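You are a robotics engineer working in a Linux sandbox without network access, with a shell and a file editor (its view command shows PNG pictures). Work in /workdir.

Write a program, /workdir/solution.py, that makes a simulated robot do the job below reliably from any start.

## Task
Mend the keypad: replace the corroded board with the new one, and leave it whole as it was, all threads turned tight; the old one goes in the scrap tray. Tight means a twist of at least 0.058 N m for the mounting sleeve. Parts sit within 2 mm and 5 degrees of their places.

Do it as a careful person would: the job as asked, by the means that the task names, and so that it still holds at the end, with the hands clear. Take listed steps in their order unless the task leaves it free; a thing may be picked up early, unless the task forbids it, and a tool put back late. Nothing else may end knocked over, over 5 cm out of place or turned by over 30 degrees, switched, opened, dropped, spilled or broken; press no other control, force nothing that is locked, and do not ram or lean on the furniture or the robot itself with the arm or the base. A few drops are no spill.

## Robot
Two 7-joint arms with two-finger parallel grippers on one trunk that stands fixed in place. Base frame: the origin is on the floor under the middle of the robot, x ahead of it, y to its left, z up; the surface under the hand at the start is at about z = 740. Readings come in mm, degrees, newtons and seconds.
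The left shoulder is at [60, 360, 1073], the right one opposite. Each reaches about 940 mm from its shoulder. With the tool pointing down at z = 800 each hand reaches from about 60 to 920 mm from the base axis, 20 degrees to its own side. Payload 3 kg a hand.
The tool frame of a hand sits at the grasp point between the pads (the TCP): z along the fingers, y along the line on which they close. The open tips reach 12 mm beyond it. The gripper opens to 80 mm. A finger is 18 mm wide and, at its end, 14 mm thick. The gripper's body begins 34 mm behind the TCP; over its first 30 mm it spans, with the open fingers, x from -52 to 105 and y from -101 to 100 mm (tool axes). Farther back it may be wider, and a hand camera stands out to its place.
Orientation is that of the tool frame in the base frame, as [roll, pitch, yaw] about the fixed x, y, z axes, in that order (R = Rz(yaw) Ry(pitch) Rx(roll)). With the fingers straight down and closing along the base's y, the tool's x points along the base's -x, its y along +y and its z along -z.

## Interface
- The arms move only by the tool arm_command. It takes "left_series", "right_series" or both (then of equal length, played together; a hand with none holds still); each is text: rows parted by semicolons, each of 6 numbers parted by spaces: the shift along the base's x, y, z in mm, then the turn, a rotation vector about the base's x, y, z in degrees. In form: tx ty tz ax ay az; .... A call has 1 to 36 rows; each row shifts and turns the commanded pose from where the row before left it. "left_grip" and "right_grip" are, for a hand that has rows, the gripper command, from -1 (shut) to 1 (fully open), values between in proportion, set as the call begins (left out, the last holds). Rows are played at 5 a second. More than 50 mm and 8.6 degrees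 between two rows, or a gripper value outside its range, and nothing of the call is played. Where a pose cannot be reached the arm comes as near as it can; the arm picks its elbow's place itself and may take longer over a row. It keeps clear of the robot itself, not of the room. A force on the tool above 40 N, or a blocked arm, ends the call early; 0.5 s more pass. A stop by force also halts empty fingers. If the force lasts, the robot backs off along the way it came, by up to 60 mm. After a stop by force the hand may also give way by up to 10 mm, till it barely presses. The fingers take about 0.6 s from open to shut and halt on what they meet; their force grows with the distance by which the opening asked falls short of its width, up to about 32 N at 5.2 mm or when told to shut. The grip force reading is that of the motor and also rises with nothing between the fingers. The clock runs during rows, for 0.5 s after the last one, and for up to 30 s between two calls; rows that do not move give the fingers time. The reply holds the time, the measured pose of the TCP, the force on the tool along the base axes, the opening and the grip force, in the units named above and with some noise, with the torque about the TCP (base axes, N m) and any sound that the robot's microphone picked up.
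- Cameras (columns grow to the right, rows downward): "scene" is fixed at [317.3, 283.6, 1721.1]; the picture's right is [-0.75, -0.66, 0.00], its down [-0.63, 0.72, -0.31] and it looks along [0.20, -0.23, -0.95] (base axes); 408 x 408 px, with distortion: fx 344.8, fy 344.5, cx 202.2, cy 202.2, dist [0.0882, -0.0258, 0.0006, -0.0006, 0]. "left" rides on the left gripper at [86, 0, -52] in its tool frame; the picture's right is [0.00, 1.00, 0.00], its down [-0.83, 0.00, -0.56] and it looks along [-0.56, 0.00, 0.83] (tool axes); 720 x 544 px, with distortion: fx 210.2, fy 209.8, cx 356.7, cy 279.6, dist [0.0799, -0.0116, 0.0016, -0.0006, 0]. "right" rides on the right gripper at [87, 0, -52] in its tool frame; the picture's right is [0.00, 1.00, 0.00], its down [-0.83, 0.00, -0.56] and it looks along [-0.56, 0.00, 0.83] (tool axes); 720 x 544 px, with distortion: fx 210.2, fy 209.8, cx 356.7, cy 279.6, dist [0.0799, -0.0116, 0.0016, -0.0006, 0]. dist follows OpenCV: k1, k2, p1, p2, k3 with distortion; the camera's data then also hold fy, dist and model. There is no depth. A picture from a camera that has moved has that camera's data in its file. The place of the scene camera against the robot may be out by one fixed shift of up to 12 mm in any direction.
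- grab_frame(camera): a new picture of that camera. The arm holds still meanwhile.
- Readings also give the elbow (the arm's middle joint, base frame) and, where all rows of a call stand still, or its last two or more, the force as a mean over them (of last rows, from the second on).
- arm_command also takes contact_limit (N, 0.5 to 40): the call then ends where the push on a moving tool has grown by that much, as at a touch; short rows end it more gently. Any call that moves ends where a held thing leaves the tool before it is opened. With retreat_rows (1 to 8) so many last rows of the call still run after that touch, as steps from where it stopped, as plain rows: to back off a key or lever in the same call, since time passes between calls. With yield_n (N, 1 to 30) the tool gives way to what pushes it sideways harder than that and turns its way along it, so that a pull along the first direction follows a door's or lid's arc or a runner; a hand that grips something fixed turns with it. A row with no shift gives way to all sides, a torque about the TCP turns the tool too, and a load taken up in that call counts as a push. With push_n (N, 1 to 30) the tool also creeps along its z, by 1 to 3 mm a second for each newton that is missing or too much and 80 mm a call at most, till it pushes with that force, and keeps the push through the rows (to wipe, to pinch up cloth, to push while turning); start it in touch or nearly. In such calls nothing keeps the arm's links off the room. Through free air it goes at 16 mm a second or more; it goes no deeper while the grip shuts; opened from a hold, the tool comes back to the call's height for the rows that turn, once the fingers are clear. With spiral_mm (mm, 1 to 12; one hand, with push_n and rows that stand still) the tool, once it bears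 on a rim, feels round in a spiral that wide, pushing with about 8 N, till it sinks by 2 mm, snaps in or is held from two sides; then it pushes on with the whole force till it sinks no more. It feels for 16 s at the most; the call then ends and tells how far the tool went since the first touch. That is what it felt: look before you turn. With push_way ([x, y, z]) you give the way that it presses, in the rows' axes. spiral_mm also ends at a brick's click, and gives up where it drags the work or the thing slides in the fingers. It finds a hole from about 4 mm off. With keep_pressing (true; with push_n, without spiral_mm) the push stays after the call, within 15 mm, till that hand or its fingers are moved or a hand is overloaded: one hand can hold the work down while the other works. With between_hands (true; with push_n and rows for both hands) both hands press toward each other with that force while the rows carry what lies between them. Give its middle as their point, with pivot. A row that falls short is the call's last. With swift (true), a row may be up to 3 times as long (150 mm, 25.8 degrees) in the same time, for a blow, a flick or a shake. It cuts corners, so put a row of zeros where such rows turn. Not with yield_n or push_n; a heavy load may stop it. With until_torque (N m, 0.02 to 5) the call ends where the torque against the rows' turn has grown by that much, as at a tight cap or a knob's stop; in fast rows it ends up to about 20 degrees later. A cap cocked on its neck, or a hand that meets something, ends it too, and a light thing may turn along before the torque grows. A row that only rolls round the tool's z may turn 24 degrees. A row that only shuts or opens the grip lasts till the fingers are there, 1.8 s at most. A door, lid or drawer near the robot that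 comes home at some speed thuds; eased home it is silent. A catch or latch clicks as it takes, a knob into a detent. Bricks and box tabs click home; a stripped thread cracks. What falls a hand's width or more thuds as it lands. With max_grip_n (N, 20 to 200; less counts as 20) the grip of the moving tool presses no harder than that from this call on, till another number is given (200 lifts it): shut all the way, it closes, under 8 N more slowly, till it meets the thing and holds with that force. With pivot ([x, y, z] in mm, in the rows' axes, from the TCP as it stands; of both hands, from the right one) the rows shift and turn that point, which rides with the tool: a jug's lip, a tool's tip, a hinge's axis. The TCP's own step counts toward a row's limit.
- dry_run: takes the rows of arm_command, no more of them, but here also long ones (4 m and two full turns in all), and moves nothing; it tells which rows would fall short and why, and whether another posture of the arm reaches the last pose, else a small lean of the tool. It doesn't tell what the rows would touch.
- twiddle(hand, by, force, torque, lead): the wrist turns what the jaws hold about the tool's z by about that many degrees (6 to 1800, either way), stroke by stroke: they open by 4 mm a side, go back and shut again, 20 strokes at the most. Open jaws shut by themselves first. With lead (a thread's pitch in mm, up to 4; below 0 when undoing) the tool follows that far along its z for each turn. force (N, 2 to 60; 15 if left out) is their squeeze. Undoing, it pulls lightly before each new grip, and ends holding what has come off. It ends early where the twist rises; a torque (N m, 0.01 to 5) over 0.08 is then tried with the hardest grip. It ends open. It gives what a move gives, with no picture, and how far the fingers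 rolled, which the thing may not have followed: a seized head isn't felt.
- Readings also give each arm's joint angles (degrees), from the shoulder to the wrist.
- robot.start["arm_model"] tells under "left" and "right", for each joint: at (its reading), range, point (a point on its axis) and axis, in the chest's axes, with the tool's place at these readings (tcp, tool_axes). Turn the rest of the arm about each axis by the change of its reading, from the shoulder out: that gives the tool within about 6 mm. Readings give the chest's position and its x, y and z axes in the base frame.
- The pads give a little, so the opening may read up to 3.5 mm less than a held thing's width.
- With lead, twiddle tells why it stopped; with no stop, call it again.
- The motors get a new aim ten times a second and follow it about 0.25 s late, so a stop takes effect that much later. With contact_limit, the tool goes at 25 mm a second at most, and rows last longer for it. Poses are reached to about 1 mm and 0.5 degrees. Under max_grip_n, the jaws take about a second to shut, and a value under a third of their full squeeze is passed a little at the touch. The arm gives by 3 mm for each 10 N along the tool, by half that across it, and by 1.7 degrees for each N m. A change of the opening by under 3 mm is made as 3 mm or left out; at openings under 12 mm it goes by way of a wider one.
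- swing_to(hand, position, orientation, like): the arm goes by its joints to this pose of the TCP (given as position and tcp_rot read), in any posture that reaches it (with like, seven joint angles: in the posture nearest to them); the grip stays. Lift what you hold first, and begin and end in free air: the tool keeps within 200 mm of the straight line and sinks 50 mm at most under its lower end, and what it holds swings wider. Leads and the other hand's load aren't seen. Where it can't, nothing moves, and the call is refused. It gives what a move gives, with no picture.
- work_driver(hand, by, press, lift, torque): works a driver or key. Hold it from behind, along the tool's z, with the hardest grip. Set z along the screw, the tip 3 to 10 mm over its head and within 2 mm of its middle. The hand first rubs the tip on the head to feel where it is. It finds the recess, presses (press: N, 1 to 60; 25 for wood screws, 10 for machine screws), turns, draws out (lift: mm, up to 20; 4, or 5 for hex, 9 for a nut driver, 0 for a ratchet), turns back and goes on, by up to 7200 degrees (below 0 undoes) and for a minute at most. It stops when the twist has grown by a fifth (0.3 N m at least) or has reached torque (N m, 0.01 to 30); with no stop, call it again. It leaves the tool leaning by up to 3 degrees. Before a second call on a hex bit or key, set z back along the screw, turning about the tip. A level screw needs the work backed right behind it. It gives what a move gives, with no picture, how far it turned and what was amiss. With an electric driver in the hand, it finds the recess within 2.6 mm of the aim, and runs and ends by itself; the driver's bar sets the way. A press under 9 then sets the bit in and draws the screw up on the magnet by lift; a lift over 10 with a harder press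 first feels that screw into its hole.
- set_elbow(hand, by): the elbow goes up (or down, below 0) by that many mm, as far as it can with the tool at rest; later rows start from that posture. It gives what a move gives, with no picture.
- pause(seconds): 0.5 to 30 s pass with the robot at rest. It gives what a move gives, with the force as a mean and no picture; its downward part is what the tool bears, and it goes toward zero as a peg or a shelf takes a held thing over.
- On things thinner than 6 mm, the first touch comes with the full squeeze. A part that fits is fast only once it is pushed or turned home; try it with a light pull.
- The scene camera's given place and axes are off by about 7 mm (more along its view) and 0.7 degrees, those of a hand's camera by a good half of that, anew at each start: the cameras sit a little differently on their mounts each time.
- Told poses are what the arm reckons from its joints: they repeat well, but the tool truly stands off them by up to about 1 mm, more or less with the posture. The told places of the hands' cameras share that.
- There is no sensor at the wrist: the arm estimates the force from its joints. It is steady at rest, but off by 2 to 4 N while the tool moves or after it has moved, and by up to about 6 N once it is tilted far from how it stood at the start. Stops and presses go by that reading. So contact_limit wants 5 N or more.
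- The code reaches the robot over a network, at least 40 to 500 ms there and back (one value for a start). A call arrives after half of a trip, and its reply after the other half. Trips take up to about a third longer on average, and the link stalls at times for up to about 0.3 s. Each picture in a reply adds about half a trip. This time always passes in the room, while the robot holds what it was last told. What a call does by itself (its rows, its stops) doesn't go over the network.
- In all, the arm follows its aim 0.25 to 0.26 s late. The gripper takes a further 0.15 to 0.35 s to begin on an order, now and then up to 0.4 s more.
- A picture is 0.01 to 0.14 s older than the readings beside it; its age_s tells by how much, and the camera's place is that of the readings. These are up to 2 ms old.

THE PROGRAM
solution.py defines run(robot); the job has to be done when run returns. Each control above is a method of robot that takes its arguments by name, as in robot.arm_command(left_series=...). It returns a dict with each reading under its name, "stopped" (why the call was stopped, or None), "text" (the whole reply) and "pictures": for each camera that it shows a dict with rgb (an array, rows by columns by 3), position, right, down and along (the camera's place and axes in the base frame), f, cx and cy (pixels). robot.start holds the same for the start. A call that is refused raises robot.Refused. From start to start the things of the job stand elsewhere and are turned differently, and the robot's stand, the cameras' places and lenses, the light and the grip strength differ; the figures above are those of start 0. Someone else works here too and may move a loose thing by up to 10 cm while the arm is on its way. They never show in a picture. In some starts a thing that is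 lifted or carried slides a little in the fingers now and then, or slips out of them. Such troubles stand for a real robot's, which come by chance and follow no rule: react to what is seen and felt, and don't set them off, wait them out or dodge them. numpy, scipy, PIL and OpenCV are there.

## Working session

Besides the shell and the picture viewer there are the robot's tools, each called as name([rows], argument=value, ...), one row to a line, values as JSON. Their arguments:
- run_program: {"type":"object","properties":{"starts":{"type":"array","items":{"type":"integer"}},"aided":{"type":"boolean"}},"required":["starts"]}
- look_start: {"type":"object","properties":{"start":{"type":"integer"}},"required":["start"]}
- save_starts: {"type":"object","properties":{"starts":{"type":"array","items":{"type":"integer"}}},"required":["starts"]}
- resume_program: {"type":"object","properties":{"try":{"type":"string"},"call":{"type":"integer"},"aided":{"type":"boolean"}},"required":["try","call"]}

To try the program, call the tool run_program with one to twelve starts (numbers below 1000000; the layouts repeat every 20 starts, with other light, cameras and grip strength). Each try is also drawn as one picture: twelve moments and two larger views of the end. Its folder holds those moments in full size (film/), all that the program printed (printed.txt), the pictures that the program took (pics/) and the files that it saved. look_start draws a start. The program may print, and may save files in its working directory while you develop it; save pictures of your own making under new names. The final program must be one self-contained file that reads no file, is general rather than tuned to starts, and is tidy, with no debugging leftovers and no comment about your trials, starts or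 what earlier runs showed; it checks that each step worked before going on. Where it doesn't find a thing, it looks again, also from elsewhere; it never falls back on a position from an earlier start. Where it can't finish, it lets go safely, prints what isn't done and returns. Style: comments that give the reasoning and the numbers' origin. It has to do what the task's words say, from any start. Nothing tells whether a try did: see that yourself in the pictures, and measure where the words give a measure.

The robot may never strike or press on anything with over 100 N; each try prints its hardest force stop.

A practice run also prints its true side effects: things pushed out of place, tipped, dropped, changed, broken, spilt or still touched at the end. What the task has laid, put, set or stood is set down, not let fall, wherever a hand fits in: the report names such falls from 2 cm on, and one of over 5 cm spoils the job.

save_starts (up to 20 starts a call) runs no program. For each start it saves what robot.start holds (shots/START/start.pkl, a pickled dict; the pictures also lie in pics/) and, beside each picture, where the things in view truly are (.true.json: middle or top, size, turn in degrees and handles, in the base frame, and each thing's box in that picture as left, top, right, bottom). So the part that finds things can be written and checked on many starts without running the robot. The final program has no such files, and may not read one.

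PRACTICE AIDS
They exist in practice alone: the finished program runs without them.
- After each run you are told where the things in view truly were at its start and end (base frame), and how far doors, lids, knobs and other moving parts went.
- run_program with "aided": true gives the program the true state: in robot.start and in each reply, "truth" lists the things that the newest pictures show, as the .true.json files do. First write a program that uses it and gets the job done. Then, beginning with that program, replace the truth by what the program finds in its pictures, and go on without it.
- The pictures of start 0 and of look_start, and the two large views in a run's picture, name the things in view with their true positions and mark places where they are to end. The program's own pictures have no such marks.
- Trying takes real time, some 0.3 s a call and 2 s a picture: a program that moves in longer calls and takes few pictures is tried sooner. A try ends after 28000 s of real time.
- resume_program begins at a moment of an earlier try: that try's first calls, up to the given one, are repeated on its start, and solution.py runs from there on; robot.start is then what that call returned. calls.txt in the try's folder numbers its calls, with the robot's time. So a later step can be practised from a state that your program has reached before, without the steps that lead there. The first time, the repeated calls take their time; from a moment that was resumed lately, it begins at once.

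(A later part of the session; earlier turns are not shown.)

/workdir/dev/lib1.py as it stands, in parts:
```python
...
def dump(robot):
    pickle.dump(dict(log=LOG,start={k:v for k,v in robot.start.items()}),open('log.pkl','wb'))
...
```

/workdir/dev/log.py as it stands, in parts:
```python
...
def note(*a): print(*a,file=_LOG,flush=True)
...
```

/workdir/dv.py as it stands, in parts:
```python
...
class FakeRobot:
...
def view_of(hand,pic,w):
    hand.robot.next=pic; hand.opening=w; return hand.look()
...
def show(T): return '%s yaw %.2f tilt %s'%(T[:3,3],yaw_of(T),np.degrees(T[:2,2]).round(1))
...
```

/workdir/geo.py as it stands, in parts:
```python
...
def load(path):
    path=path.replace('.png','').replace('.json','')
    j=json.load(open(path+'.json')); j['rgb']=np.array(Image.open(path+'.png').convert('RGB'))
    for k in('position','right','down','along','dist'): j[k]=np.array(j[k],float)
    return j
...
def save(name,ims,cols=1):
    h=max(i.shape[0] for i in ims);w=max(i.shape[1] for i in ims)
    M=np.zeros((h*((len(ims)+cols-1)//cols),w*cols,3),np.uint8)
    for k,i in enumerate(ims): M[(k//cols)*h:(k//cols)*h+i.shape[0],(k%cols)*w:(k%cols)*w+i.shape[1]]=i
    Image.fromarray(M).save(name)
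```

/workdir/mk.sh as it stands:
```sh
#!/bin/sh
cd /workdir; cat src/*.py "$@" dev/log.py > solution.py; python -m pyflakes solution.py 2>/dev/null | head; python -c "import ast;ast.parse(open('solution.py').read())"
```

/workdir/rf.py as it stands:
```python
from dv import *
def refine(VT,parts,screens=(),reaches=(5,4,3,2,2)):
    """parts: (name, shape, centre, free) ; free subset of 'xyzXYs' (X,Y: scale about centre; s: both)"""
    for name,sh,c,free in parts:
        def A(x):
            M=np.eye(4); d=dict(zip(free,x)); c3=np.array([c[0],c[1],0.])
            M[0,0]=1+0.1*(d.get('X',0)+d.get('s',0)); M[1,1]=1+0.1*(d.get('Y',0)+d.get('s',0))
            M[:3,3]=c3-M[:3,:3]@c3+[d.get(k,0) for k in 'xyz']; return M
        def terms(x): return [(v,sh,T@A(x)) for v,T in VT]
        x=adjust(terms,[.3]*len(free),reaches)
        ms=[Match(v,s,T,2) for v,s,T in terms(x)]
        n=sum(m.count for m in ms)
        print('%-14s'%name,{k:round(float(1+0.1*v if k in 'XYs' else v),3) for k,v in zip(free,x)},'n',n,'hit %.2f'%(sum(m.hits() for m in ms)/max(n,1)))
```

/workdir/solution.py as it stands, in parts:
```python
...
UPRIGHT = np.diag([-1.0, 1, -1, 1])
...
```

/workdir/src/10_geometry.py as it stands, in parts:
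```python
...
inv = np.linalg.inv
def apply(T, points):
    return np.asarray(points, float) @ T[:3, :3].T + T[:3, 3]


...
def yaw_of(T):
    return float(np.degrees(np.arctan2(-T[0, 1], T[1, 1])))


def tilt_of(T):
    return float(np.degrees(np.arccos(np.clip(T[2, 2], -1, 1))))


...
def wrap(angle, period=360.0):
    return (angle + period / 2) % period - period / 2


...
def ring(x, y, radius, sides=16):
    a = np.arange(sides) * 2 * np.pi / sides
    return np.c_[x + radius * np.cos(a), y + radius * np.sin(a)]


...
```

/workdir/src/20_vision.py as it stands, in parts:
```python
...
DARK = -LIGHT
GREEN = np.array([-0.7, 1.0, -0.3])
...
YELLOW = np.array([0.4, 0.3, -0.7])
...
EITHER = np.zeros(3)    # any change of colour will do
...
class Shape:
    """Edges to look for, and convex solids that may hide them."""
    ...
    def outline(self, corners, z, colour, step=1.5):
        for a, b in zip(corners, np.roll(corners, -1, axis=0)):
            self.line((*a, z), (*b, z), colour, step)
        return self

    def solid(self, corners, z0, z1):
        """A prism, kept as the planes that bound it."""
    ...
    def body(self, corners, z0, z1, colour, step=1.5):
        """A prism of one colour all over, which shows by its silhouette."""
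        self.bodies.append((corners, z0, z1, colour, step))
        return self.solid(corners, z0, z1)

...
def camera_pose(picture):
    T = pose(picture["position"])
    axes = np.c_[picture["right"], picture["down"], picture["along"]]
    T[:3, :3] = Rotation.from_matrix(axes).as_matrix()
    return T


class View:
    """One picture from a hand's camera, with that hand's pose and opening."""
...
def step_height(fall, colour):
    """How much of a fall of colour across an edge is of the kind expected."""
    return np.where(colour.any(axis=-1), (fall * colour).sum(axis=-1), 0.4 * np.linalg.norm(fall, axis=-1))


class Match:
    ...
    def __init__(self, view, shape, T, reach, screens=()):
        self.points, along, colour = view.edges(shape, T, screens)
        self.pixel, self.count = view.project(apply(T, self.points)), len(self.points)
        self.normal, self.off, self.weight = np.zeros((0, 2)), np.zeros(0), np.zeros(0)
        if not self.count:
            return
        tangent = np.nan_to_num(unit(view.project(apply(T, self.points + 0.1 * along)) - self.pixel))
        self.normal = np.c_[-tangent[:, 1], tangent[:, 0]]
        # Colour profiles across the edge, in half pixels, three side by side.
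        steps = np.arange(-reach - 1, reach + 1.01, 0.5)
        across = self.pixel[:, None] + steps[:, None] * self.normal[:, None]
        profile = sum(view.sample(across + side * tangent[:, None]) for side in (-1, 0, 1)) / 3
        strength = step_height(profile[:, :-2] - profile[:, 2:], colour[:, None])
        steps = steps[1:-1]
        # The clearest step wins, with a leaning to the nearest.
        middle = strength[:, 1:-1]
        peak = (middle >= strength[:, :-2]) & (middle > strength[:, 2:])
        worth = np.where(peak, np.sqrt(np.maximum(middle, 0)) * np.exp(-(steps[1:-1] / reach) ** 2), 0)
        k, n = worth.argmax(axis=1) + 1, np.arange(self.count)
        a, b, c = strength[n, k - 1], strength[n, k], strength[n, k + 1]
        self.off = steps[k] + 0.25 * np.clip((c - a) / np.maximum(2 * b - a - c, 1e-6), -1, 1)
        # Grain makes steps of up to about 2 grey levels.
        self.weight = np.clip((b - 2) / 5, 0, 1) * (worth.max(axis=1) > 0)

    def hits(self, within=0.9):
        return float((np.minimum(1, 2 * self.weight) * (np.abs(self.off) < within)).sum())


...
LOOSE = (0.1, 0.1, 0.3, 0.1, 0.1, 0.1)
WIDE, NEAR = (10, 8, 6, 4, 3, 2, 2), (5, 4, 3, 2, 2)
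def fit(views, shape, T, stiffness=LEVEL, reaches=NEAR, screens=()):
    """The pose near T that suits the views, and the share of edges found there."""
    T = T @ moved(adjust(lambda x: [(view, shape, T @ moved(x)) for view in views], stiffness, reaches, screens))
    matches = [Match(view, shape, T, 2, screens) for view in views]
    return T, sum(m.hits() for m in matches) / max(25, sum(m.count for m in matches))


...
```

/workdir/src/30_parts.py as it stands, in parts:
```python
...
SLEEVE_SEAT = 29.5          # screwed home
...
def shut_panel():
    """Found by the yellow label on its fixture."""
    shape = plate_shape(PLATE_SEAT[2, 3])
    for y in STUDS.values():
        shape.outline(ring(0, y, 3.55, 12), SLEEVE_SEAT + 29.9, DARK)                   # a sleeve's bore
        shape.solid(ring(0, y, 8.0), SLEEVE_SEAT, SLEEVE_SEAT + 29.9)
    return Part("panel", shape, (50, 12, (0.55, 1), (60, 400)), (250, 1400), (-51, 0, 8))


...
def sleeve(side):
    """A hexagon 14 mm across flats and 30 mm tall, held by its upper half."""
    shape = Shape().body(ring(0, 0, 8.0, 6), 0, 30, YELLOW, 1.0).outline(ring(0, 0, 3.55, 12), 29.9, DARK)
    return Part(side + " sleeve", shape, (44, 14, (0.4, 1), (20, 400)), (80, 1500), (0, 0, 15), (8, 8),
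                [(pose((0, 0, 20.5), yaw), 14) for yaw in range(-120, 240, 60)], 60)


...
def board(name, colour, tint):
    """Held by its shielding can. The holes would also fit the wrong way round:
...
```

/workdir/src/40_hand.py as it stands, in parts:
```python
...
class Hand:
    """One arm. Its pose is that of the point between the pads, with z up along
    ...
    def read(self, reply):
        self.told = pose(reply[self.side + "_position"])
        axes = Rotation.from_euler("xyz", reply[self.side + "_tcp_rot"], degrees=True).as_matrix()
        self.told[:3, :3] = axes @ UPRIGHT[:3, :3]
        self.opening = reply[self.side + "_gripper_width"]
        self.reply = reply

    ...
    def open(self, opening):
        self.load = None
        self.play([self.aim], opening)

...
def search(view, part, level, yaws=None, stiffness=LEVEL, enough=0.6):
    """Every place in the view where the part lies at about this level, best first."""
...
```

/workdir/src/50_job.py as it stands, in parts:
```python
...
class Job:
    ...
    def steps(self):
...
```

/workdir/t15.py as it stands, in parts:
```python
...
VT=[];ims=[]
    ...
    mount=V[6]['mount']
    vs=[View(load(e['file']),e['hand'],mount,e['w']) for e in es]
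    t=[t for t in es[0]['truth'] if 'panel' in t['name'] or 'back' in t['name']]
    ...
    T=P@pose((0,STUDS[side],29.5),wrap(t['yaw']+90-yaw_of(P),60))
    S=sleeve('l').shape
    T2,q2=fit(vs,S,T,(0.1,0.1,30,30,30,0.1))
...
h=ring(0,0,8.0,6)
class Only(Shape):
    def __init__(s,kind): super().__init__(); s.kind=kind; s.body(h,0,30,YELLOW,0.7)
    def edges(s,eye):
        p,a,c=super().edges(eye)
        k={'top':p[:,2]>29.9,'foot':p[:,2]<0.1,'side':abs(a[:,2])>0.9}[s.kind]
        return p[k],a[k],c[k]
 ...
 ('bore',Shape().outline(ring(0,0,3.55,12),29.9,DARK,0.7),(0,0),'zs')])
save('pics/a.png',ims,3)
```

View /workdir/pics/a.png

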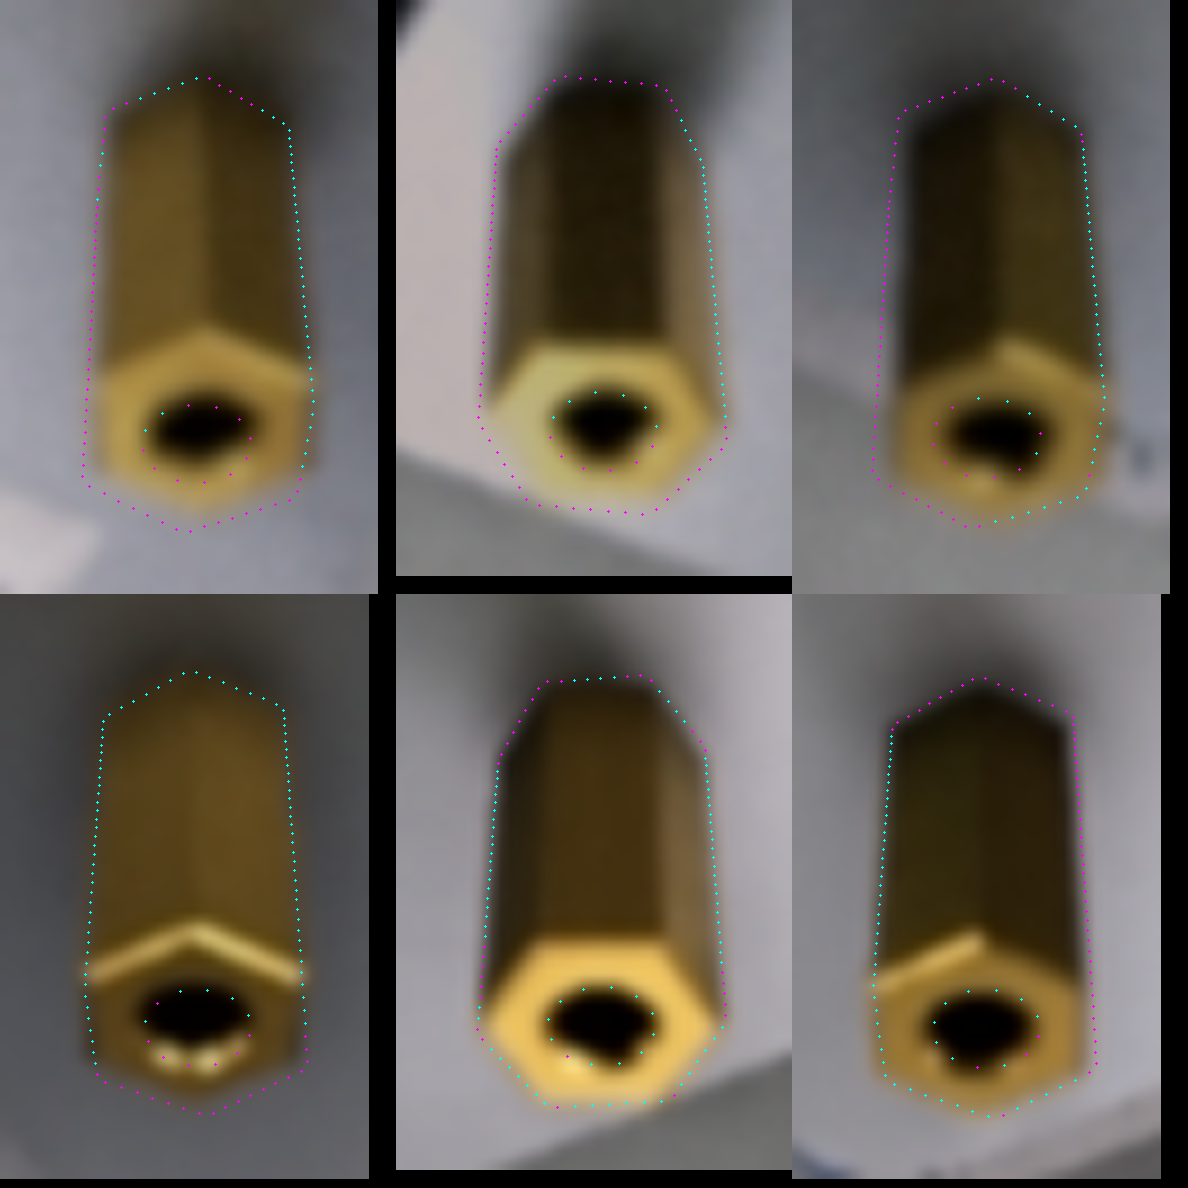

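```bash
cd /workdir && python - <<'E'
s=open('t15.py').read()
s=s.replace("vs=[View(load(e['file']),e['hand'],mount,e['w']) for e in es]","""tm=inv(es[0]['hand'])@camera_pose(load(es[0]['file'])); off=inv(camera_pose(load(V[6]['file']))@inv(tm))@V[6]['hand']
    vs=[View(load(e['file']),e['hand']@off,mount,e['w']) for e in es]""")
s=s.replace("S=sleeve('l').shape","S=Shape().body(ring(0,0,8.0,6),0.9,29.1,YELLOW,1.0)").replace("s.body(h,0,30,YELLOW,0.7)","s.body(h,0.9,29.1,YELLOW,0.7)").replace("p[:,2]>29.9","p[:,2]>29.05").replace("p[:,2]<0.1","p[:,2]<0.95")
s=s.replace("save('pics/a.png',ims,3)","""save('pics/a.png',ims,3)
for r,z0,z1 in((8,.9,29.1),(7.9,.9,29.1),(7.8,.9,29.1)):
  S=Shape().body(ring(0,0,r,6),z0,z1,YELLOW,1.0); o=[]
  for v,T in VT:
    T2,q=fit([v],S,T,(0.1,0.1,0.3,30,30,0.1),WIDE); o.append(np.r_[(inv(v.hand)@T2)[:3,3]-(inv(v.hand)@T)[:3,3],wrap(yaw_of(T2)-yaw_of(T),60),q])
  print(r,np.mean(o,0),np.std(o,0))
""")
open('t15.py','w').write(s)
E
python t15.py
```

```text
0 right [644.72  99.69 739.57] yaw -0.11 tilt [0. 0.] 0.87 [645.0, -32.0, 784.0] -90.0 [14.0, 16.0, 30.0] [  -0.12 -131.95   29.5 ] yaw -2.60 tilt [ 0. -0.] 0.84
3 right [645.1   99.43 741.11] yaw 0.14 tilt [-0. -0.] 0.76 [645.0, -32.0, 784.0] -90.0 [14.0, 16.0, 30.0] [  -0.27 -132.39   29.5 ] yaw 2.49 tilt [-0.  0.] 0.49
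4 right [644.51  -0.51 740.3 ] yaw 0.01 tilt [0. 0.] 0.83 [645.0, -132.0, 784.0] -90.0 [14.0, 16.0, 30.0] [  -0.38 -131.91   29.5 ] yaw 0.57 tilt [-0. -0.] 0.71
6 left [595.16   1.02 739.78] yaw 0.10 tilt [0. 0.] 0.84 [595.0, 112.0, 784.0] -90.0 [14.0, 16.0, 30.0] [ -0.29 111.54  29.5 ] yaw 0.45 tilt [0. 0.] 0.71
9 right [595.51 149.47 739.57] yaw -0.05 tilt [0. 0.] 0.91 [595.0, 18.0, 784.0] -90.0 [14.0, 16.0, 30.0] [   0.07 -131.95   29.5 ] yaw 2.31 tilt [ 0. -0.] 0.57
top            {'z': 0.168} n 594 hit 0.89
top            {'z': 0.602, 's': 0.958} n 594 hit 0.94
foot           {'z': 0.733} n 396 hit 0.48
foot           {'z': 0.099, 's': 0.968} n 396 hit 0.45
side           {'s': 0.97} n 1200 hit 0.75
bore           {'z': -0.282, 's': 0.959} n 360 hit 0.83
8 [ 3.18  0.09 -2.82  0.75  0.83] [1.84 0.31 1.57 2.64 0.09]
7.9 [ 2.45  0.08 -2.    0.39  0.84] [1.79 0.3  1.55 2.34 0.1 ]
7.8 [ 1.66  0.06 -1.11  0.43  0.85] [1.71 0.29 1.52 2.2  0.1 ]
```

```bash
cd /workdir && python - <<'E'
s=open('t15.py').read()
s=s[:s.index("for r,z0,z1 in((8")]+"""
for col in (YELLOW,EITHER):
 for r,z0,z1,bore in((8,.9,29.1,0),(7.9,.9,29.3,0),(7.75,.9,29.4,0),(7.9,.9,29.3,3.4)):
  S=Shape().body(ring(0,0,r,6),z0,z1,col,1.0); o=[]
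  if bore: S.outline(ring(0,0,bore,12),29.6,DARK)
  for v,T in VT:
    T2,q=fit([v],S,T,(0.1,0.1,0.3,30,30,0.1),WIDE); o.append(np.r_[(inv(v.hand)@T2)[:3,3]-(inv(v.hand)@T)[:3,3],wrap(yaw_of(T2)-yaw_of(T),60),q])
  print(col,r,np.mean(o,0),np.std(o,0))
"""
s=s.replace("S=Shape().body(ring(0,0,8.0,6),0.9,29.1,YELLOW,1.0)","S=Shape().body(ring(0,0,7.9,6),0.9,29.3,EITHER,1.0)").replace("s.body(h,0.9,29.1,YELLOW,0.7)","s.body(h,0.9,29.1,EITHER,0.7)")
open('t15.py','w').write(s)
E
python t15.py
```

```text
0 right [644.72  99.69 739.57] yaw -0.11 tilt [0. 0.] 0.87 [645.0, -32.0, 784.0] -90.0 [14.0, 16.0, 30.0] [  -0.08 -132.04   29.5 ] yaw -2.07 tilt [0. 0.] 0.96
3 right [645.1   99.43 741.11] yaw 0.14 tilt [-0. -0.] 0.76 [645.0, -32.0, 784.0] -90.0 [14.0, 16.0, 30.0] [  -0.09 -131.86   29.5 ] yaw 2.61 tilt [-0. -0.] 0.94
4 right [644.51  -0.51 740.3 ] yaw 0.01 tilt [0. 0.] 0.83 [645.0, -132.0, 784.0] -90.0 [14.0, 16.0, 30.0] [  -0.12 -131.81   29.5 ] yaw -0.18 tilt [-0. -0.] 0.97
6 left [595.16   1.02 739.78] yaw 0.10 tilt [0. 0.] 0.84 [595.0, 112.0, 784.0] -90.0 [14.0, 16.0, 30.0] [ -0.15 111.75  29.51] yaw 0.84 tilt [ 0. -0.] 0.96
9 right [595.51 149.47 739.57] yaw -0.05 tilt [0. 0.] 0.91 [595.0, 18.0, 784.0] -90.0 [14.0, 16.0, 30.0] [  -0.05 -131.97   29.5 ] yaw 0.50 tilt [0. 0.] 0.99
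top            {'z': 0.35} n 594 hit 0.95
top            {'z': 0.191, 's': 1.017} n 594 hit 0.95
foot           {'z': -0.077} n 396 hit 0.89
foot           {'z': -0.325, 's': 0.981} n 396 hit 0.89
side           {'s': 0.986} n 1200 hit 1.00
bore           {'z': -0.266, 's': 0.96} n 360 hit 0.92
[ 0.4  0.3 -0.7] 8 [ 3.02  0.04 -2.69  0.93  0.82] [1.81 0.16 1.62 2.27 0.09]
[ 0.4  0.3 -0.7] 7.9 [ 2.44  0.04 -2.22  0.6   0.85] [1.63 0.15 1.49 2.11 0.1 ]
[ 0.4  0.3 -0.7] 7.75 [ 1.27  0.03 -1.01  0.49  0.86] [1.49 0.14 1.42 1.96 0.09]
[ 0.4  0.3 -0.7] 7.9 [ 2.08  0.02 -1.94  1.04  0.85] [1.53 0.14 1.37 2.29 0.09]
[0. 0. 0.] 8 [ 0.87 -0.06 -1.57 -1.59  0.9 ] [1.53 0.15 2.68 3.3  0.12]
[0. 0. 0.] 7.9 [ 0.01 -0.05 -0.53 -0.88  0.92] [1.62 0.12 2.74 2.75 0.12]
[0. 0. 0.] 7.75 [-1.07 -0.06  0.71 -0.83  0.92] [1.41 0.13 2.32 2.41 0.13]
[0. 0. 0.] 7.9 [-0.32 -0.05  0.54 -0.57  0.97] [0.96 0.09 1.01 1.49 0.03]
```

```bash
cd /workdir && cat t12.py | head -40; cat t13.py | head -60
```

```text
from dv import *
M=pickle.load(open('dev/mounts.pkl','rb'))
for s in [0,1,2,3,4,5,6,9,10,15,16,19]:
    d=pickle.load(open(f'runs/007_start{s}/log.pkl','rb')); r=FakeRobot(d['start'])
    for side in('left','right'):
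        h=Hand(r,side); L=[e for e in d['log'] if e['side']==side]
        t0=time.time(); r.next=L[0]['pic']; ok=h.find_pads(); e1=h.mount[:3,3]-(UPRIGHT@M[s,side])[:3,3]; t1=time.time()
        v=view_of(h,L[0]['pic'],80)
        if side=='left':
            f=search(v,PANEL,740,np.arange(-30,31,3)); P=f[0][0]; msg='panel %s %.2f n%d'%(show(P),f[0][1],len(f))
        else:
            f=search(v,BOARD,742,None,LOOSE); b=[t for t in L[0]['truth'] if t['name']=='new board'][0]
            msg='board %s %s'%((apply(f[0][0],(0,0,6))-b['centre']).round(1),[(int(wrap(yaw_of(T)-b['yaw']-90)),round(q,2)) for T,q in f])
        t2=time.time()
        Q=h.calibrate([view_of(h,e['pic'],e['w']) for e in L if e['tag']=='cal'],PANEL.shape,P)
        print(s,side[0],ok,e1,msg,'| cal',h.offset[:2,3],Q[:3,3],'%.1f %.1f %.1f'%(t1-t0,t2-t1,time.time()-t2))
from rf import *
V=views_of('008_start0')
st=pickle.load(open('shots/0/start.pkl','rb'))
h=Hand(FakeRobot(st),'right'); h.mount=V[-1]['mount']; h.offset=pose((0.53,-0.26,0))
W=[view_of(h,load(f'runs/006_start0/pics/{k:03d}_right'),80) for k in (70,72,74,77,80,82)]
l=Hand(FakeRobot(st),'left'); l.mount=UPRIGHT@pickle.load(open('dev/mounts.pkl','rb'))[0,'left']
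W+=[view_of(l,load(f'runs/006_start0/pics/{k:03d}_left'),w) for k,w in ((64,50),(66,50))]
P=pose((644.8,100.7,739.6))
s=Shape().outline(ring(0,15,20,32),24.5,YELLOW,2).outline(rect(-4,4,11,19),24.5,DARK,1).outline(rect(-14,14,43,78),27,LIGHT,2)
s.outline(rounded(27,46,3)+(0,-70),19,ORANGE,2)
for y in STUDS.values(): s.outline(ring(0,y,7),28,LIGHT).solid(ring(0,y,2.6,8),28,44)
VT=[]
for v in W:
    T,q=fit([v],s,P,LEVEL,WIDE); print(show(v.hand),'|',show(T),'%.2f'%q); VT.append((v,T))
O=lambda c,z,col,st=1.5:Shape().outline(c,z,col,st)
win=np.array([(-18,-31),(-1,-31),(-1,-43),(22,-43),(22,22),(-18,22)],float)
refine(VT,[('hub',O(ring(0,15,20,32),24.5,YELLOW),(0,15),'xyzs'),('sq',O(rect(-4,4,11,19),24.5,DARK,1),(0,15),'xyzs'),('box',O(rect(-14,14,43,78),27,LIGHT),(0,60.5),'xyzXY'),
('colR',O(ring(0,-132,7),28,LIGHT),(0,-132),'xyzs'),('colL',O(ring(0,112,7),28,LIGHT),(0,112),'xys'),
('ret',O(rounded(27,46,3)+(0,-70),19,ORANGE),(0,-70),'xyzXY'),('tab',O(rect(-13,9,-47,-38),28,EITHER,1),(-2,-42.5),'xyzXY'),
('can',O(rect(-9,9,-81,-59),27,EITHER,1),(0,-70),'xyzXY'),('conn',O(rect(0,20,-112,-105),18,LIGHT,1),(10,-108.5),'xyz')]+
[('win%d'%k,Shape().line((*(win[k-1]+(0,-70)),19),(*(win[k]+(0,-70)),19),-ORANGE,1),(0,0),'xy') for k in range(6)])
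save('pics/a.png',[draw(v,[(s,T)],z=2,box=(60,60,660,420)) for v,T in VT[:6]],2)
```

```bash
cd /workdir && python - <<'E'
s=open('src/20_vision.py').read()
old=s[s.index("        strength = step_height(profile[:, :-2]"):s.index("    def hits(self")]
new='''        fall, steps = profile[:, :-2] - profile[:, 2:], steps[1:-1]
        strength = step_height(fall, colour[:, None])
        # The clearest step wins, with a leaning to the nearest.
        middle = strength[:, 1:-1]
        peak = (middle >= strength[:, :-2]) & (middle > strength[:, 2:])
        worth = np.where(peak, np.sqrt(np.maximum(middle, 0)) * np.exp(-(steps[1:-1] / reach) ** 2), 0)
        k, n = worth.argmax(axis=1) + 1, np.arange(self.count)
        # Grain makes steps of up to about 2 grey levels.
        self.weight = np.clip((strength[n, k] - 2) / 5, 0, 1) * (worth.max(axis=1) > 0)
        # Colour is blurred more than brightness, so the whole change places the edge.
        change = np.linalg.norm(fall, axis=-1)
        near = np.clip(k[:, None] + np.arange(-2, 3), 1, len(steps) - 2)
        k = near[n, change[n[:, None], near].argmax(axis=1)]
        a, b, c = change[n, k - 1], change[n, k], change[n, k + 1]
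        self.off = steps[k] + 0.25 * np.clip((c - a) / np.maximum(2 * b - a - c, 1e-6), -1, 1)

'''
open('/tmp/old_vision.py','w').write(s)
open('src/20_vision.py','w').write(s.replace(old,new))
E
cat > t16.py <<'E'
from dv import *
M=pickle.load(open('dev/mounts.pkl','rb'))
B=board("new board", GREEN, (145, 30, (0.25, 1), (15, 200)))
o=[];ot=[]
for s in [0,1,2,3,4,5,6,9,10,15,16,19]:
    d=pickle.load(open(f'runs/007_start{s}/log.pkl','rb')); r=FakeRobot(d['start']); h=Hand(r,'right'); h.mount=UPRIGHT@M[s,'right']
    for e in d['log']:
        if e['side']=='right' and e['tag'] not in('cal',):
            b=[t for t in e['truth'] if t['name']=='new board' and 'centre' in t]
            if not b: continue
            v=view_of(h,e['pic'],e['w']); b=b[0]
            f=search(v,B,742,None,LOOSE)
            if not f: print(s,e['tag'],'none'); continue
            T,q=f[0]; dd=apply(T,(0,0,6))-b['centre']; dist=np.linalg.norm(v.eye-T[:3,3])
            o.append(np.r_[dist,dd,wrap(yaw_of(T)-b['yaw']-90),tilt_of(T)-b['tilt'],q])
o=np.array(o)
for lo,hi in((0,200),(200,280),(280,999)):
    k=(o[:,0]>lo)&(o[:,0]<=hi); print(lo,k.sum(),o[k].mean(0),o[k].std(0))
E
python t16.py; cp src/20_vision.py /tmp/new_vision.py; cp /tmp/old_vision.py src/20_vision.py; python t16.py; cp /tmp/new_vision.py src/20_vision.py; python t15.py | tail -8
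```

```text
2 fing none
6 fing none
10 fing none
0 26 [151.15  -0.22  -0.22  -0.25   0.17   0.17   0.97] [12.75  0.65  0.55  0.38  0.42  0.48  0.03]
200 9 [265.63  -0.25  -0.38  -0.91   0.1   -0.35   0.94] [13.82  0.51  0.68  0.78  0.3   0.79  0.08]
280 10 [306.31   0.44   0.23  -1.05   0.22   0.19   0.95] [15.53  1.14  0.74  1.29  0.45  0.88  0.07]
2 fing none
6 fing none
10 fing none
0 26 [151.61  -0.07  -0.2   -0.63   0.17   0.33   0.97] [13.06  0.71  0.57  0.59  0.4   0.56  0.04]
200 9 [265.6   -0.31  -0.13  -1.08  -0.09  -0.01   0.95] [13.86  0.46  0.87  1.21  0.37  0.81  0.07]
280 10 [307.5    0.84   0.25  -1.93   0.21   0.64   0.94] [15.36  1.17  0.58  1.26  0.55  1.12  0.07]
[ 0.4  0.3 -0.7] 8 [ 0.57 -0.04 -0.22 -0.7   0.85] [1.11 0.12 1.12 1.64 0.07]
[ 0.4  0.3 -0.7] 7.9 [-0.14 -0.05  0.41 -0.66  0.86] [1.02 0.12 1.05 1.65 0.07]
[ 0.4  0.3 -0.7] 7.75 [-1.24 -0.07  1.58 -0.73  0.86] [0.91 0.12 1.   1.72 0.07]
[ 0.4  0.3 -0.7] 7.9 [-0.21 -0.05  0.46 -0.64  0.87] [1.07 0.09 1.08 1.46 0.07]
[0. 0. 0.] 8 [ 0.85 -0.06 -1.5  -1.73  0.89] [1.48 0.15 2.59 3.25 0.12]
[0. 0. 0.] 7.9 [-0.18 -0.04 -0.13 -0.39  0.91] [1.1  0.11 1.63 1.83 0.15]
[0. 0. 0.] 7.75 [-0.96 -0.05  0.55 -0.94  0.91] [1.43 0.11 2.35 2.32 0.13]
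[0. 0. 0.] 7.9 [-0.31 -0.05  0.54 -0.46  0.97] [0.94 0.09 1.01 1.6  0.03]
```

```bash
cd /workdir && python - <<'E'
s=open('src/30_parts.py').read()
s=s.replace('''    """A hexagon 14 mm across flats and 30 mm tall, held by its upper half."""
    shape = Shape().body(ring(0, 0, 8.0, 6), 0, 30, YELLOW, 1.0).outline(ring(0, 0, 3.55, 12), 29.9, DARK)''',
'''    """A hexagon 14 mm across flats and 30 mm tall, chamfered at both ends,
    held by its upper half."""
    shape = Shape().body(ring(0, 0, 7.9, 6), 0.8, 29.4, EITHER, 1.0).outline(ring(0, 0, 3.4, 12), 29.6, DARK)''')
s=s.replace('''ring(0, y, 3.55, 12), SLEEVE_SEAT + 29.9, DARK)  ''','''ring(0, y, 3.4, 12), SLEEVE_SEAT + 29.6, DARK)   ''').replace("shape.solid(ring(0, y, 8.0), SLEEVE_SEAT, SLEEVE_SEAT + 29.9)","shape.solid(ring(0, y, 7.9), SLEEVE_SEAT, SLEEVE_SEAT + 29.4)")
open('src/30_parts.py','w').write(s)
E
cat > dev/trace.py <<'E'


# ======== dev tracing
_NAMES={'left sleeve':'mounting sleeve','right sleeve':'mounting sleeve','back plate':'plate','retainer':'retainer','new board':'new board','corroded board':'corroded','scrap tray':'tray'}
def _truth_near(part,T):
    c=[t for t in _TRUTH[0] if 'centre' in t and _NAMES.get(part.name,'?') in t['name']]
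    if not c or T is None: return [(t['centre'],t['yaw'],t['tilt']) for t in c]
    t=min(c,key=lambda t:np.linalg.norm(np.array(t['centre'])-T[:3,3])); return (t['centre'],t['yaw']+90,t['tilt'])
def _trace(name,fmt):
    f=getattr(Job,name)
    def g(self,*a,**k):
        r=f(self,*a,**k); note('   ##',name,fmt(self,r,*a,**k)); return r
    setattr(Job,name,g)
_sh=lambda T:'None' if T is None else show(T)
_trace('recognise',lambda s,r,view,part,T,*a,**k:'%s exp %s got %s q%.2f T%s'%(part.name,_sh(T),_sh(r),_Q[0],_truth_near(part,T)))
_trace('in_hand',lambda s,r,view,part,held,*a,**k:'%s was %s now %s abs %s T%s'%(part.name,_sh(held),_sh(r),_sh(None if r is None else view.hand@r),_truth_near(part,view.hand@held)))
_trace('track_panel',lambda s,r,*a,**k:'%s %s q%.2f'%(r,_sh(s.panel.pose),_Q[0]))
_trace('seek',lambda s,r,part,*a,**k:'%s %s T%s'%(part.name,_sh(part.pose),_truth_near(part,part.pose)))
_trace('free_spot',lambda s,r,*a,**k:_sh(inv(s.panel.pose)@r))
_trace('calibrate',lambda s,r,hand:'%s %s'%(_sh(s.panel.pose),hand.offset[:2,3]))
_Q=[0]; _fit=fit
def fit(*a,**k):
    r=_fit(*a,**k); _Q[0]=r[1]; return r
_steps=Job.steps
def _logged(self):
    def wrapd(name,step):
        def go():
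            note('=====',name,_N[0]); 
            robot=self.left.robot; self.left.robot=self.right.robot=None
            r=[self.left.reply,self.right.reply]; self.left.reply=self.right.reply=None
            pickle.dump(_state(self),open('state_%d.pkl'%_N[0],'wb'))
            self.left.robot=self.right.robot=robot; self.left.reply,self.right.reply=r
            return step()
        return name,go
    return [wrapd(*s) for s in _steps(self)]
def _state(job):
    return dict(hands={h.side:{k:v for k,v in vars(h).items() if k not in('robot','reply')} for h in(job.left,job.right)},
                parts={p.name:p.pose for p in(job.panel,job.tray,job.plate,job.retainer,job.new,job.old,*job.sleeves.values())},working=job.working and job.working.side)
Job.steps=_logged
E
./mk.sh dev/trace.py; python - <<'E'
import json
for t in json.load(open('/workdir/shots/0/pics/000_scene.true.json')) if True else []: print(t if isinstance(t,str) else (t.get('name'),t.get('centre'),t.get('size')))
E
```

```text
time_s
things
```

```bash
cd /workdir && python - <<'E'
import json
for t in json.load(open('/workdir/shots/0/pics/000_scene.true.json'))['things']: print({k:v for k,v in t.items() if k!='box'})
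E
```

```text
{'name': 'new board', 'centre': [510.0, -223.0, 753.0], 'size': [90.0, 52.0, 12.0], 'yaw': -160.0, 'tilt': 16, 'foot_top_z': [740.0, 766.0]}
{'name': 'panel back plate', 'centre': [645.0, 100.0, 776.0], 'size': [300.0, 72.0, 16.0], 'yaw': -90.0, 'tilt': 0, 'foot_top_z': [768.0, 784.0]}
{'name': 'mounting sleeve', 'centre': [645.0, 212.0, 784.0], 'size': [14.0, 16.0, 30.0], 'yaw': -90.0, 'tilt': 0, 'foot_top_z': [769.0, 799.0]}
{'name': 'mounting sleeve', 'centre': [645.0, -32.0, 784.0], 'size': [14.0, 16.0, 30.0], 'yaw': -90.0, 'tilt': 0, 'foot_top_z': [769.0, 799.0]}
{'name': 'scrap tray', 'top': [635.0, 390.0, 743.0], 'size': [140.0, 100.0], 'yaw': -90.0}
{'name': 'spares rest', 'centre': [530.0, -155.0, 746.0], 'size': [110.0, 80.0, 13.0], 'yaw': -60.0, 'tilt': 0, 'foot_top_z': [740.0, 753.0]}
{'name': 'keypad leaflet', 'centre': [857.0, 2.0, 873.0], 'size': [420.0, 193.0, 265.0], 'yaw': -93.0, 'tilt': 0, 'foot_top_z': [740.0, 1005.0]}
{'name': 'scrap tray', 'centre': [635.0, 390.0, 754.0], 'size': [150.0, 110.0, 28.0], 'yaw': -90.0, 'tilt': 0, 'foot_top_z': [740.0, 768.0]}
{'name': 'returned keypad panel', 'centre': [645.0, 100.0, 766.0], 'size': [300.0, 72.0, 36.0], 'yaw': -90.0, 'tilt': 0, 'foot_top_z': [748.0, 784.0]}
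```

run_program(starts=[0,1,2,3], aided=true)

```text
start 0: the program ran to its end; ended at 249 s after 164 calls; force stops 1, the hardest at 40 N; side effects: none; picture: runs/009_start0/film.png
truly, at the start (base frame, mm): new board middle [510.0, -223.0, 753.0], turned -160.0 degrees; panel back plate middle [645.0, 100.0, 776.0], turned -90.0 degrees; mounting sleeve middle [645.0, 212.0, 784.0], turned -90.0 degrees; mounting sleeve middle [645.0, -32.0, 784.0], turned -90.0 degrees; scrap tray top [635.0, 390.0, 743.0], turned -90.0 degrees; spares rest middle [530.0, -155.0, 746.0], turned -60.0 degrees; keypad leaflet middle [857.0, 2.0, 873.0], turned -93.0 degrees; scrap tray middle [635.0, 390.0, 754.0], turned -90.0 degrees; returned keypad panel middle [645.0, 100.0, 766.0], turned -90.0 degrees
truly, at the end (base frame, mm): new board middle [510.0, -223.0, 753.0], turned -160.0 degrees; panel back plate middle [511.0, 113.0, 748.0], turned -90.0 degrees; board retainer middle [645.0, 30.0, 762.0], turned -90.0 degrees; mounting sleeve middle [559.0, 282.0, 755.0], turned -150.0 degrees; mounting sleeve middle [559.0, -55.0, 755.0], turned 151.0 degrees; corroded board middle [645.0, 29.0, 761.0], turned -90.0 degrees; scrap tray top [635.0, 390.0, 743.0], turned -90.0 degrees; spares rest middle [530.0, -155.0, 746.0], turned -60.0 degrees; scrap tray middle [635.0, 390.0, 754.0], turned -90.0 degrees; returned keypad panel middle [645.0, 100.0, 766.0], turned -90.0 degrees; keypad leaflet middle [857.0, 2.0, 873.0], turned -93.0 degrees
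st):
  File "solution.py", line 1152, in run
    try: _run(_Spy(robot))
         ~~~~^^^^^^^^^^^^^
  File "solution.py", line 1067, in run
    step()
    ~~~~^^
  File "solution.py", line 1101, in go
    return step()
  File "solution.py", line 1028, in remove_retainer
    spot = self.free_spot(self.right, self.retainer, -100, -70)
  File "solution.py", line 1080, in g
    r=f(self,*a,**k); note('   ##',name,fmt(self,r,*a,**k)); return r
  File "solution.py", line 827, in free_spot
    raise Trouble(f"there is no room for the {part.name}")
<run_path>.Trouble: there is no room for the retainer

start 1: the program ran to its end; ended at 311 s after 206 calls; force stops 1, the hardest at 48 N; side effects: none; picture: runs/009_start1/film.png
truly, at the start (base frame, mm): new board middle [503.0, -295.0, 754.0], turned -42.0 degrees; panel back plate middle [595.0, 50.0, 776.0], turned -90.0 degrees; mounting sleeve middle [595.0, 162.0, 784.0], turned -90.0 degrees; mounting sleeve middle [595.0, -82.0, 784.0], turned -90.0 degrees; scrap tray top [585.0, 340.0, 743.0], turned -90.0 degrees; spares rest middle [487.0, -232.0, 746.0], turned -78.0 degrees; scrap tray middle [585.0, 340.0, 754.0], turned -90.0 degrees; returned keypad panel middle [595.0, 50.0, 766.0], turned -90.0 degrees; keypad leaflet middle [861.0, 161.0, 873.0], turned -103.0 degrees
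truly, at the end (base frame, mm): panel back plate middle [483.0, 51.0, 748.0], turned -90.0 degrees; board retainer middle [595.0, -19.0, 762.0], turned -90.0 degrees; mounting sleeve middle [505.0, 236.0, 755.0], turned -90.0 degrees; mounting sleeve middle [509.0, -137.0, 755.0], turned 150.0 degrees; corroded board middle [594.0, -19.0, 761.0], turned -90.0 degrees; returned keypad panel middle [594.0, 51.0, 766.0], turned -90.0 degrees; scrap tray middle [585.0, 340.0, 754.0], turned -90.0 degrees; spares rest middle [487.0, -232.0, 746.0], turned -78.0 degrees; keypad leaflet middle [861.0, 161.0, 873.0], turned -103.0 degrees
left sleeve: it slipped out of the fingers
retainer: the fingers met something
retainer: the fingers met something
retainer: the fingers met something
retainer: the fingers met something
retainer: the fingers met something
ine 1152, in run
    try: _run(_Spy(robot))
         ~~~~^^^^^^^^^^^^^
  File "solution.py", line 1067, in run
    step()
    ~~~~^^
  File "solution.py", line 1101, in go
    return step()
  File "solution.py", line 1031, in remove_retainer
    self.park(self.right, self.retainer, spot)
    ~~~~~~~~~^^^^^^^^^^^^^^^^^^^^^^^^^^^^^^^^^
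  File "solution.py", line 960, in park
    self.attempt(hand, part, action)
    ~~~~~~~~~~~~^^^^^^^^^^^^^^^^^^^^
  File "solution.py", line 946, in attempt
    raise Trouble(f"the {part.name} keeps going wrong")
<run_path>.Trouble: the retainer keeps going wrong

start 2: the program ran to its end; ended at 275 s after 196 calls; force stops 1, the hardest at 59 N; side effects: none; picture: runs/009_start2/film.png
truly, at the start (base frame, mm): new board middle [611.0, -145.0, 759.0], turned -61.0 degrees; panel back plate middle [545.0, 150.0, 776.0], turned -90.0 degrees; mounting sleeve middle [545.0, 262.0, 784.0], turned -90.0 degrees; mounting sleeve middle [545.0, 18.0, 784.0], turned -90.0 degrees; scrap tray top [535.0, 440.0, 743.0], turned -90.0 degrees; spares rest middle [585.0, -122.0, 746.0], turned -95.0 degrees; scrap tray middle [535.0, 440.0, 754.0], turned -90.0 degrees; returned keypad panel middle [545.0, 150.0, 766.0], turned -90.0 degrees; keypad leaflet middle [730.0, 213.0, 873.0], turned -95.0 degrees
truly, at the end (base frame, mm): new board middle [611.0, -145.0, 759.0], turned -61.0 degrees; panel back plate middle [436.0, 151.0, 748.0], turned -90.0 degrees; board retainer middle [536.0, 78.0, 779.0], turned -92.0 degrees; mounting sleeve middle [460.0, 335.0, 755.0], turned -150.0 degrees; mounting sleeve middle [458.0, -37.0, 755.0], turned 150.0 degrees; corroded board middle [545.0, 73.0, 769.0], turned -90.0 degrees; scrap tray top [535.0, 440.0, 743.0], turned -90.0 degrees; scrap tray middle [535.0, 440.0, 754.0], turned -90.0 degrees; spares rest middle [585.0, -122.0, 746.0], turned -95.0 degrees; returned keypad panel middle [545.0, 143.0, 771.0], turned -90.0 degrees
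retainer: it was stopped on its way
, line 940, in attempt
    return action()
  File "solution.py", line 957, in action
    grip = self.lift(hand, part, self.take(hand, part, spot) if held is None or not hand.load else held)
                                 ~~~~~~~~~^^^^^^^^^^^^^^^^^^
  File "solution.py", line 855, in take
    self.seek(part, hand)
    ~~~~~~~~~^^^^^^^^^^^^
  File "solution.py", line 1080, in g
    r=f(self,*a,**k); note('   ##',name,fmt(self,r,*a,**k)); return r
  File "solution.py", line 809, in seek
    raise Trouble(f"the {part.name} is not to be found")
<run_path>.Trouble: the retainer is not to be found

start 3: the program ran to its end; ended at 370 s after 223 calls; force stops 1, the hardest at 40 N; side effects: keypad housing was pushed out of place; picture: runs/009_start3/film.png
truly, at the start (base frame, mm): new board middle [486.0, -88.0, 746.0], turned 156.0 degrees; panel back plate middle [645.0, 100.0, 776.0], turned -90.0 degrees; mounting sleeve middle [645.0, 212.0, 784.0], turned -90.0 degrees; mounting sleeve middle [645.0, -32.0, 784.0], turned -90.0 degrees; scrap tray top [635.0, 390.0, 743.0], turned -90.0 degrees; spares rest middle [615.0, -165.0, 746.0], turned -90.0 degrees; returned keypad panel middle [645.0, 100.0, 766.0], turned -90.0 degrees; scrap tray middle [635.0, 390.0, 754.0], turned -90.0 degrees
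truly, at the end (base frame, mm): new board middle [460.0, -93.0, 746.0], turned 161.0 degrees; panel back plate middle [500.0, 117.0, 748.0], turned -90.0 degrees; board retainer middle [511.0, -190.0, 755.0], turned -89.0 degrees; mounting sleeve middle [558.0, 282.0, 755.0], turned -150.0 degrees; mounting sleeve middle [559.0, -46.0, 755.0], turned 150.0 degrees; corroded board middle [511.0, -190.0, 754.0], turned -89.0 degrees; scrap tray top [635.0, 390.0, 743.0], turned -90.0 degrees; returned keypad panel middle [510.0, -120.0, 759.0], turned -89.0 degrees; spares rest middle [615.0, -165.0, 746.0], turned -90.0 degrees; scrap tray middle [635.0, 390.0, 754.0], turned -90.0 degrees
retainer: it was stopped on its way
retainer: the fingers met something
retainer: the fingers met something
retainer: the fingers met something
retainer: the fingers met something
ine 1152, in run
    try: _run(_Spy(robot))
         ~~~~^^^^^^^^^^^^^
  File "solution.py", line 1067, in run
    step()
    ~~~~^^
  File "solution.py", line 1101, in go
    return step()
  File "solution.py", line 1031, in remove_retainer
    self.park(self.right, self.retainer, spot)
    ~~~~~~~~~^^^^^^^^^^^^^^^^^^^^^^^^^^^^^^^^^
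  File "solution.py", line 960, in park
    self.attempt(hand, part, action)
    ~~~~~~~~~~~~^^^^^^^^^^^^^^^^^^^^
  File "solution.py", line 946, in attempt
    raise Trouble(f"the {part.name} keeps going wrong")
<run_path>.Trouble: the retainer keeps going wrong
```

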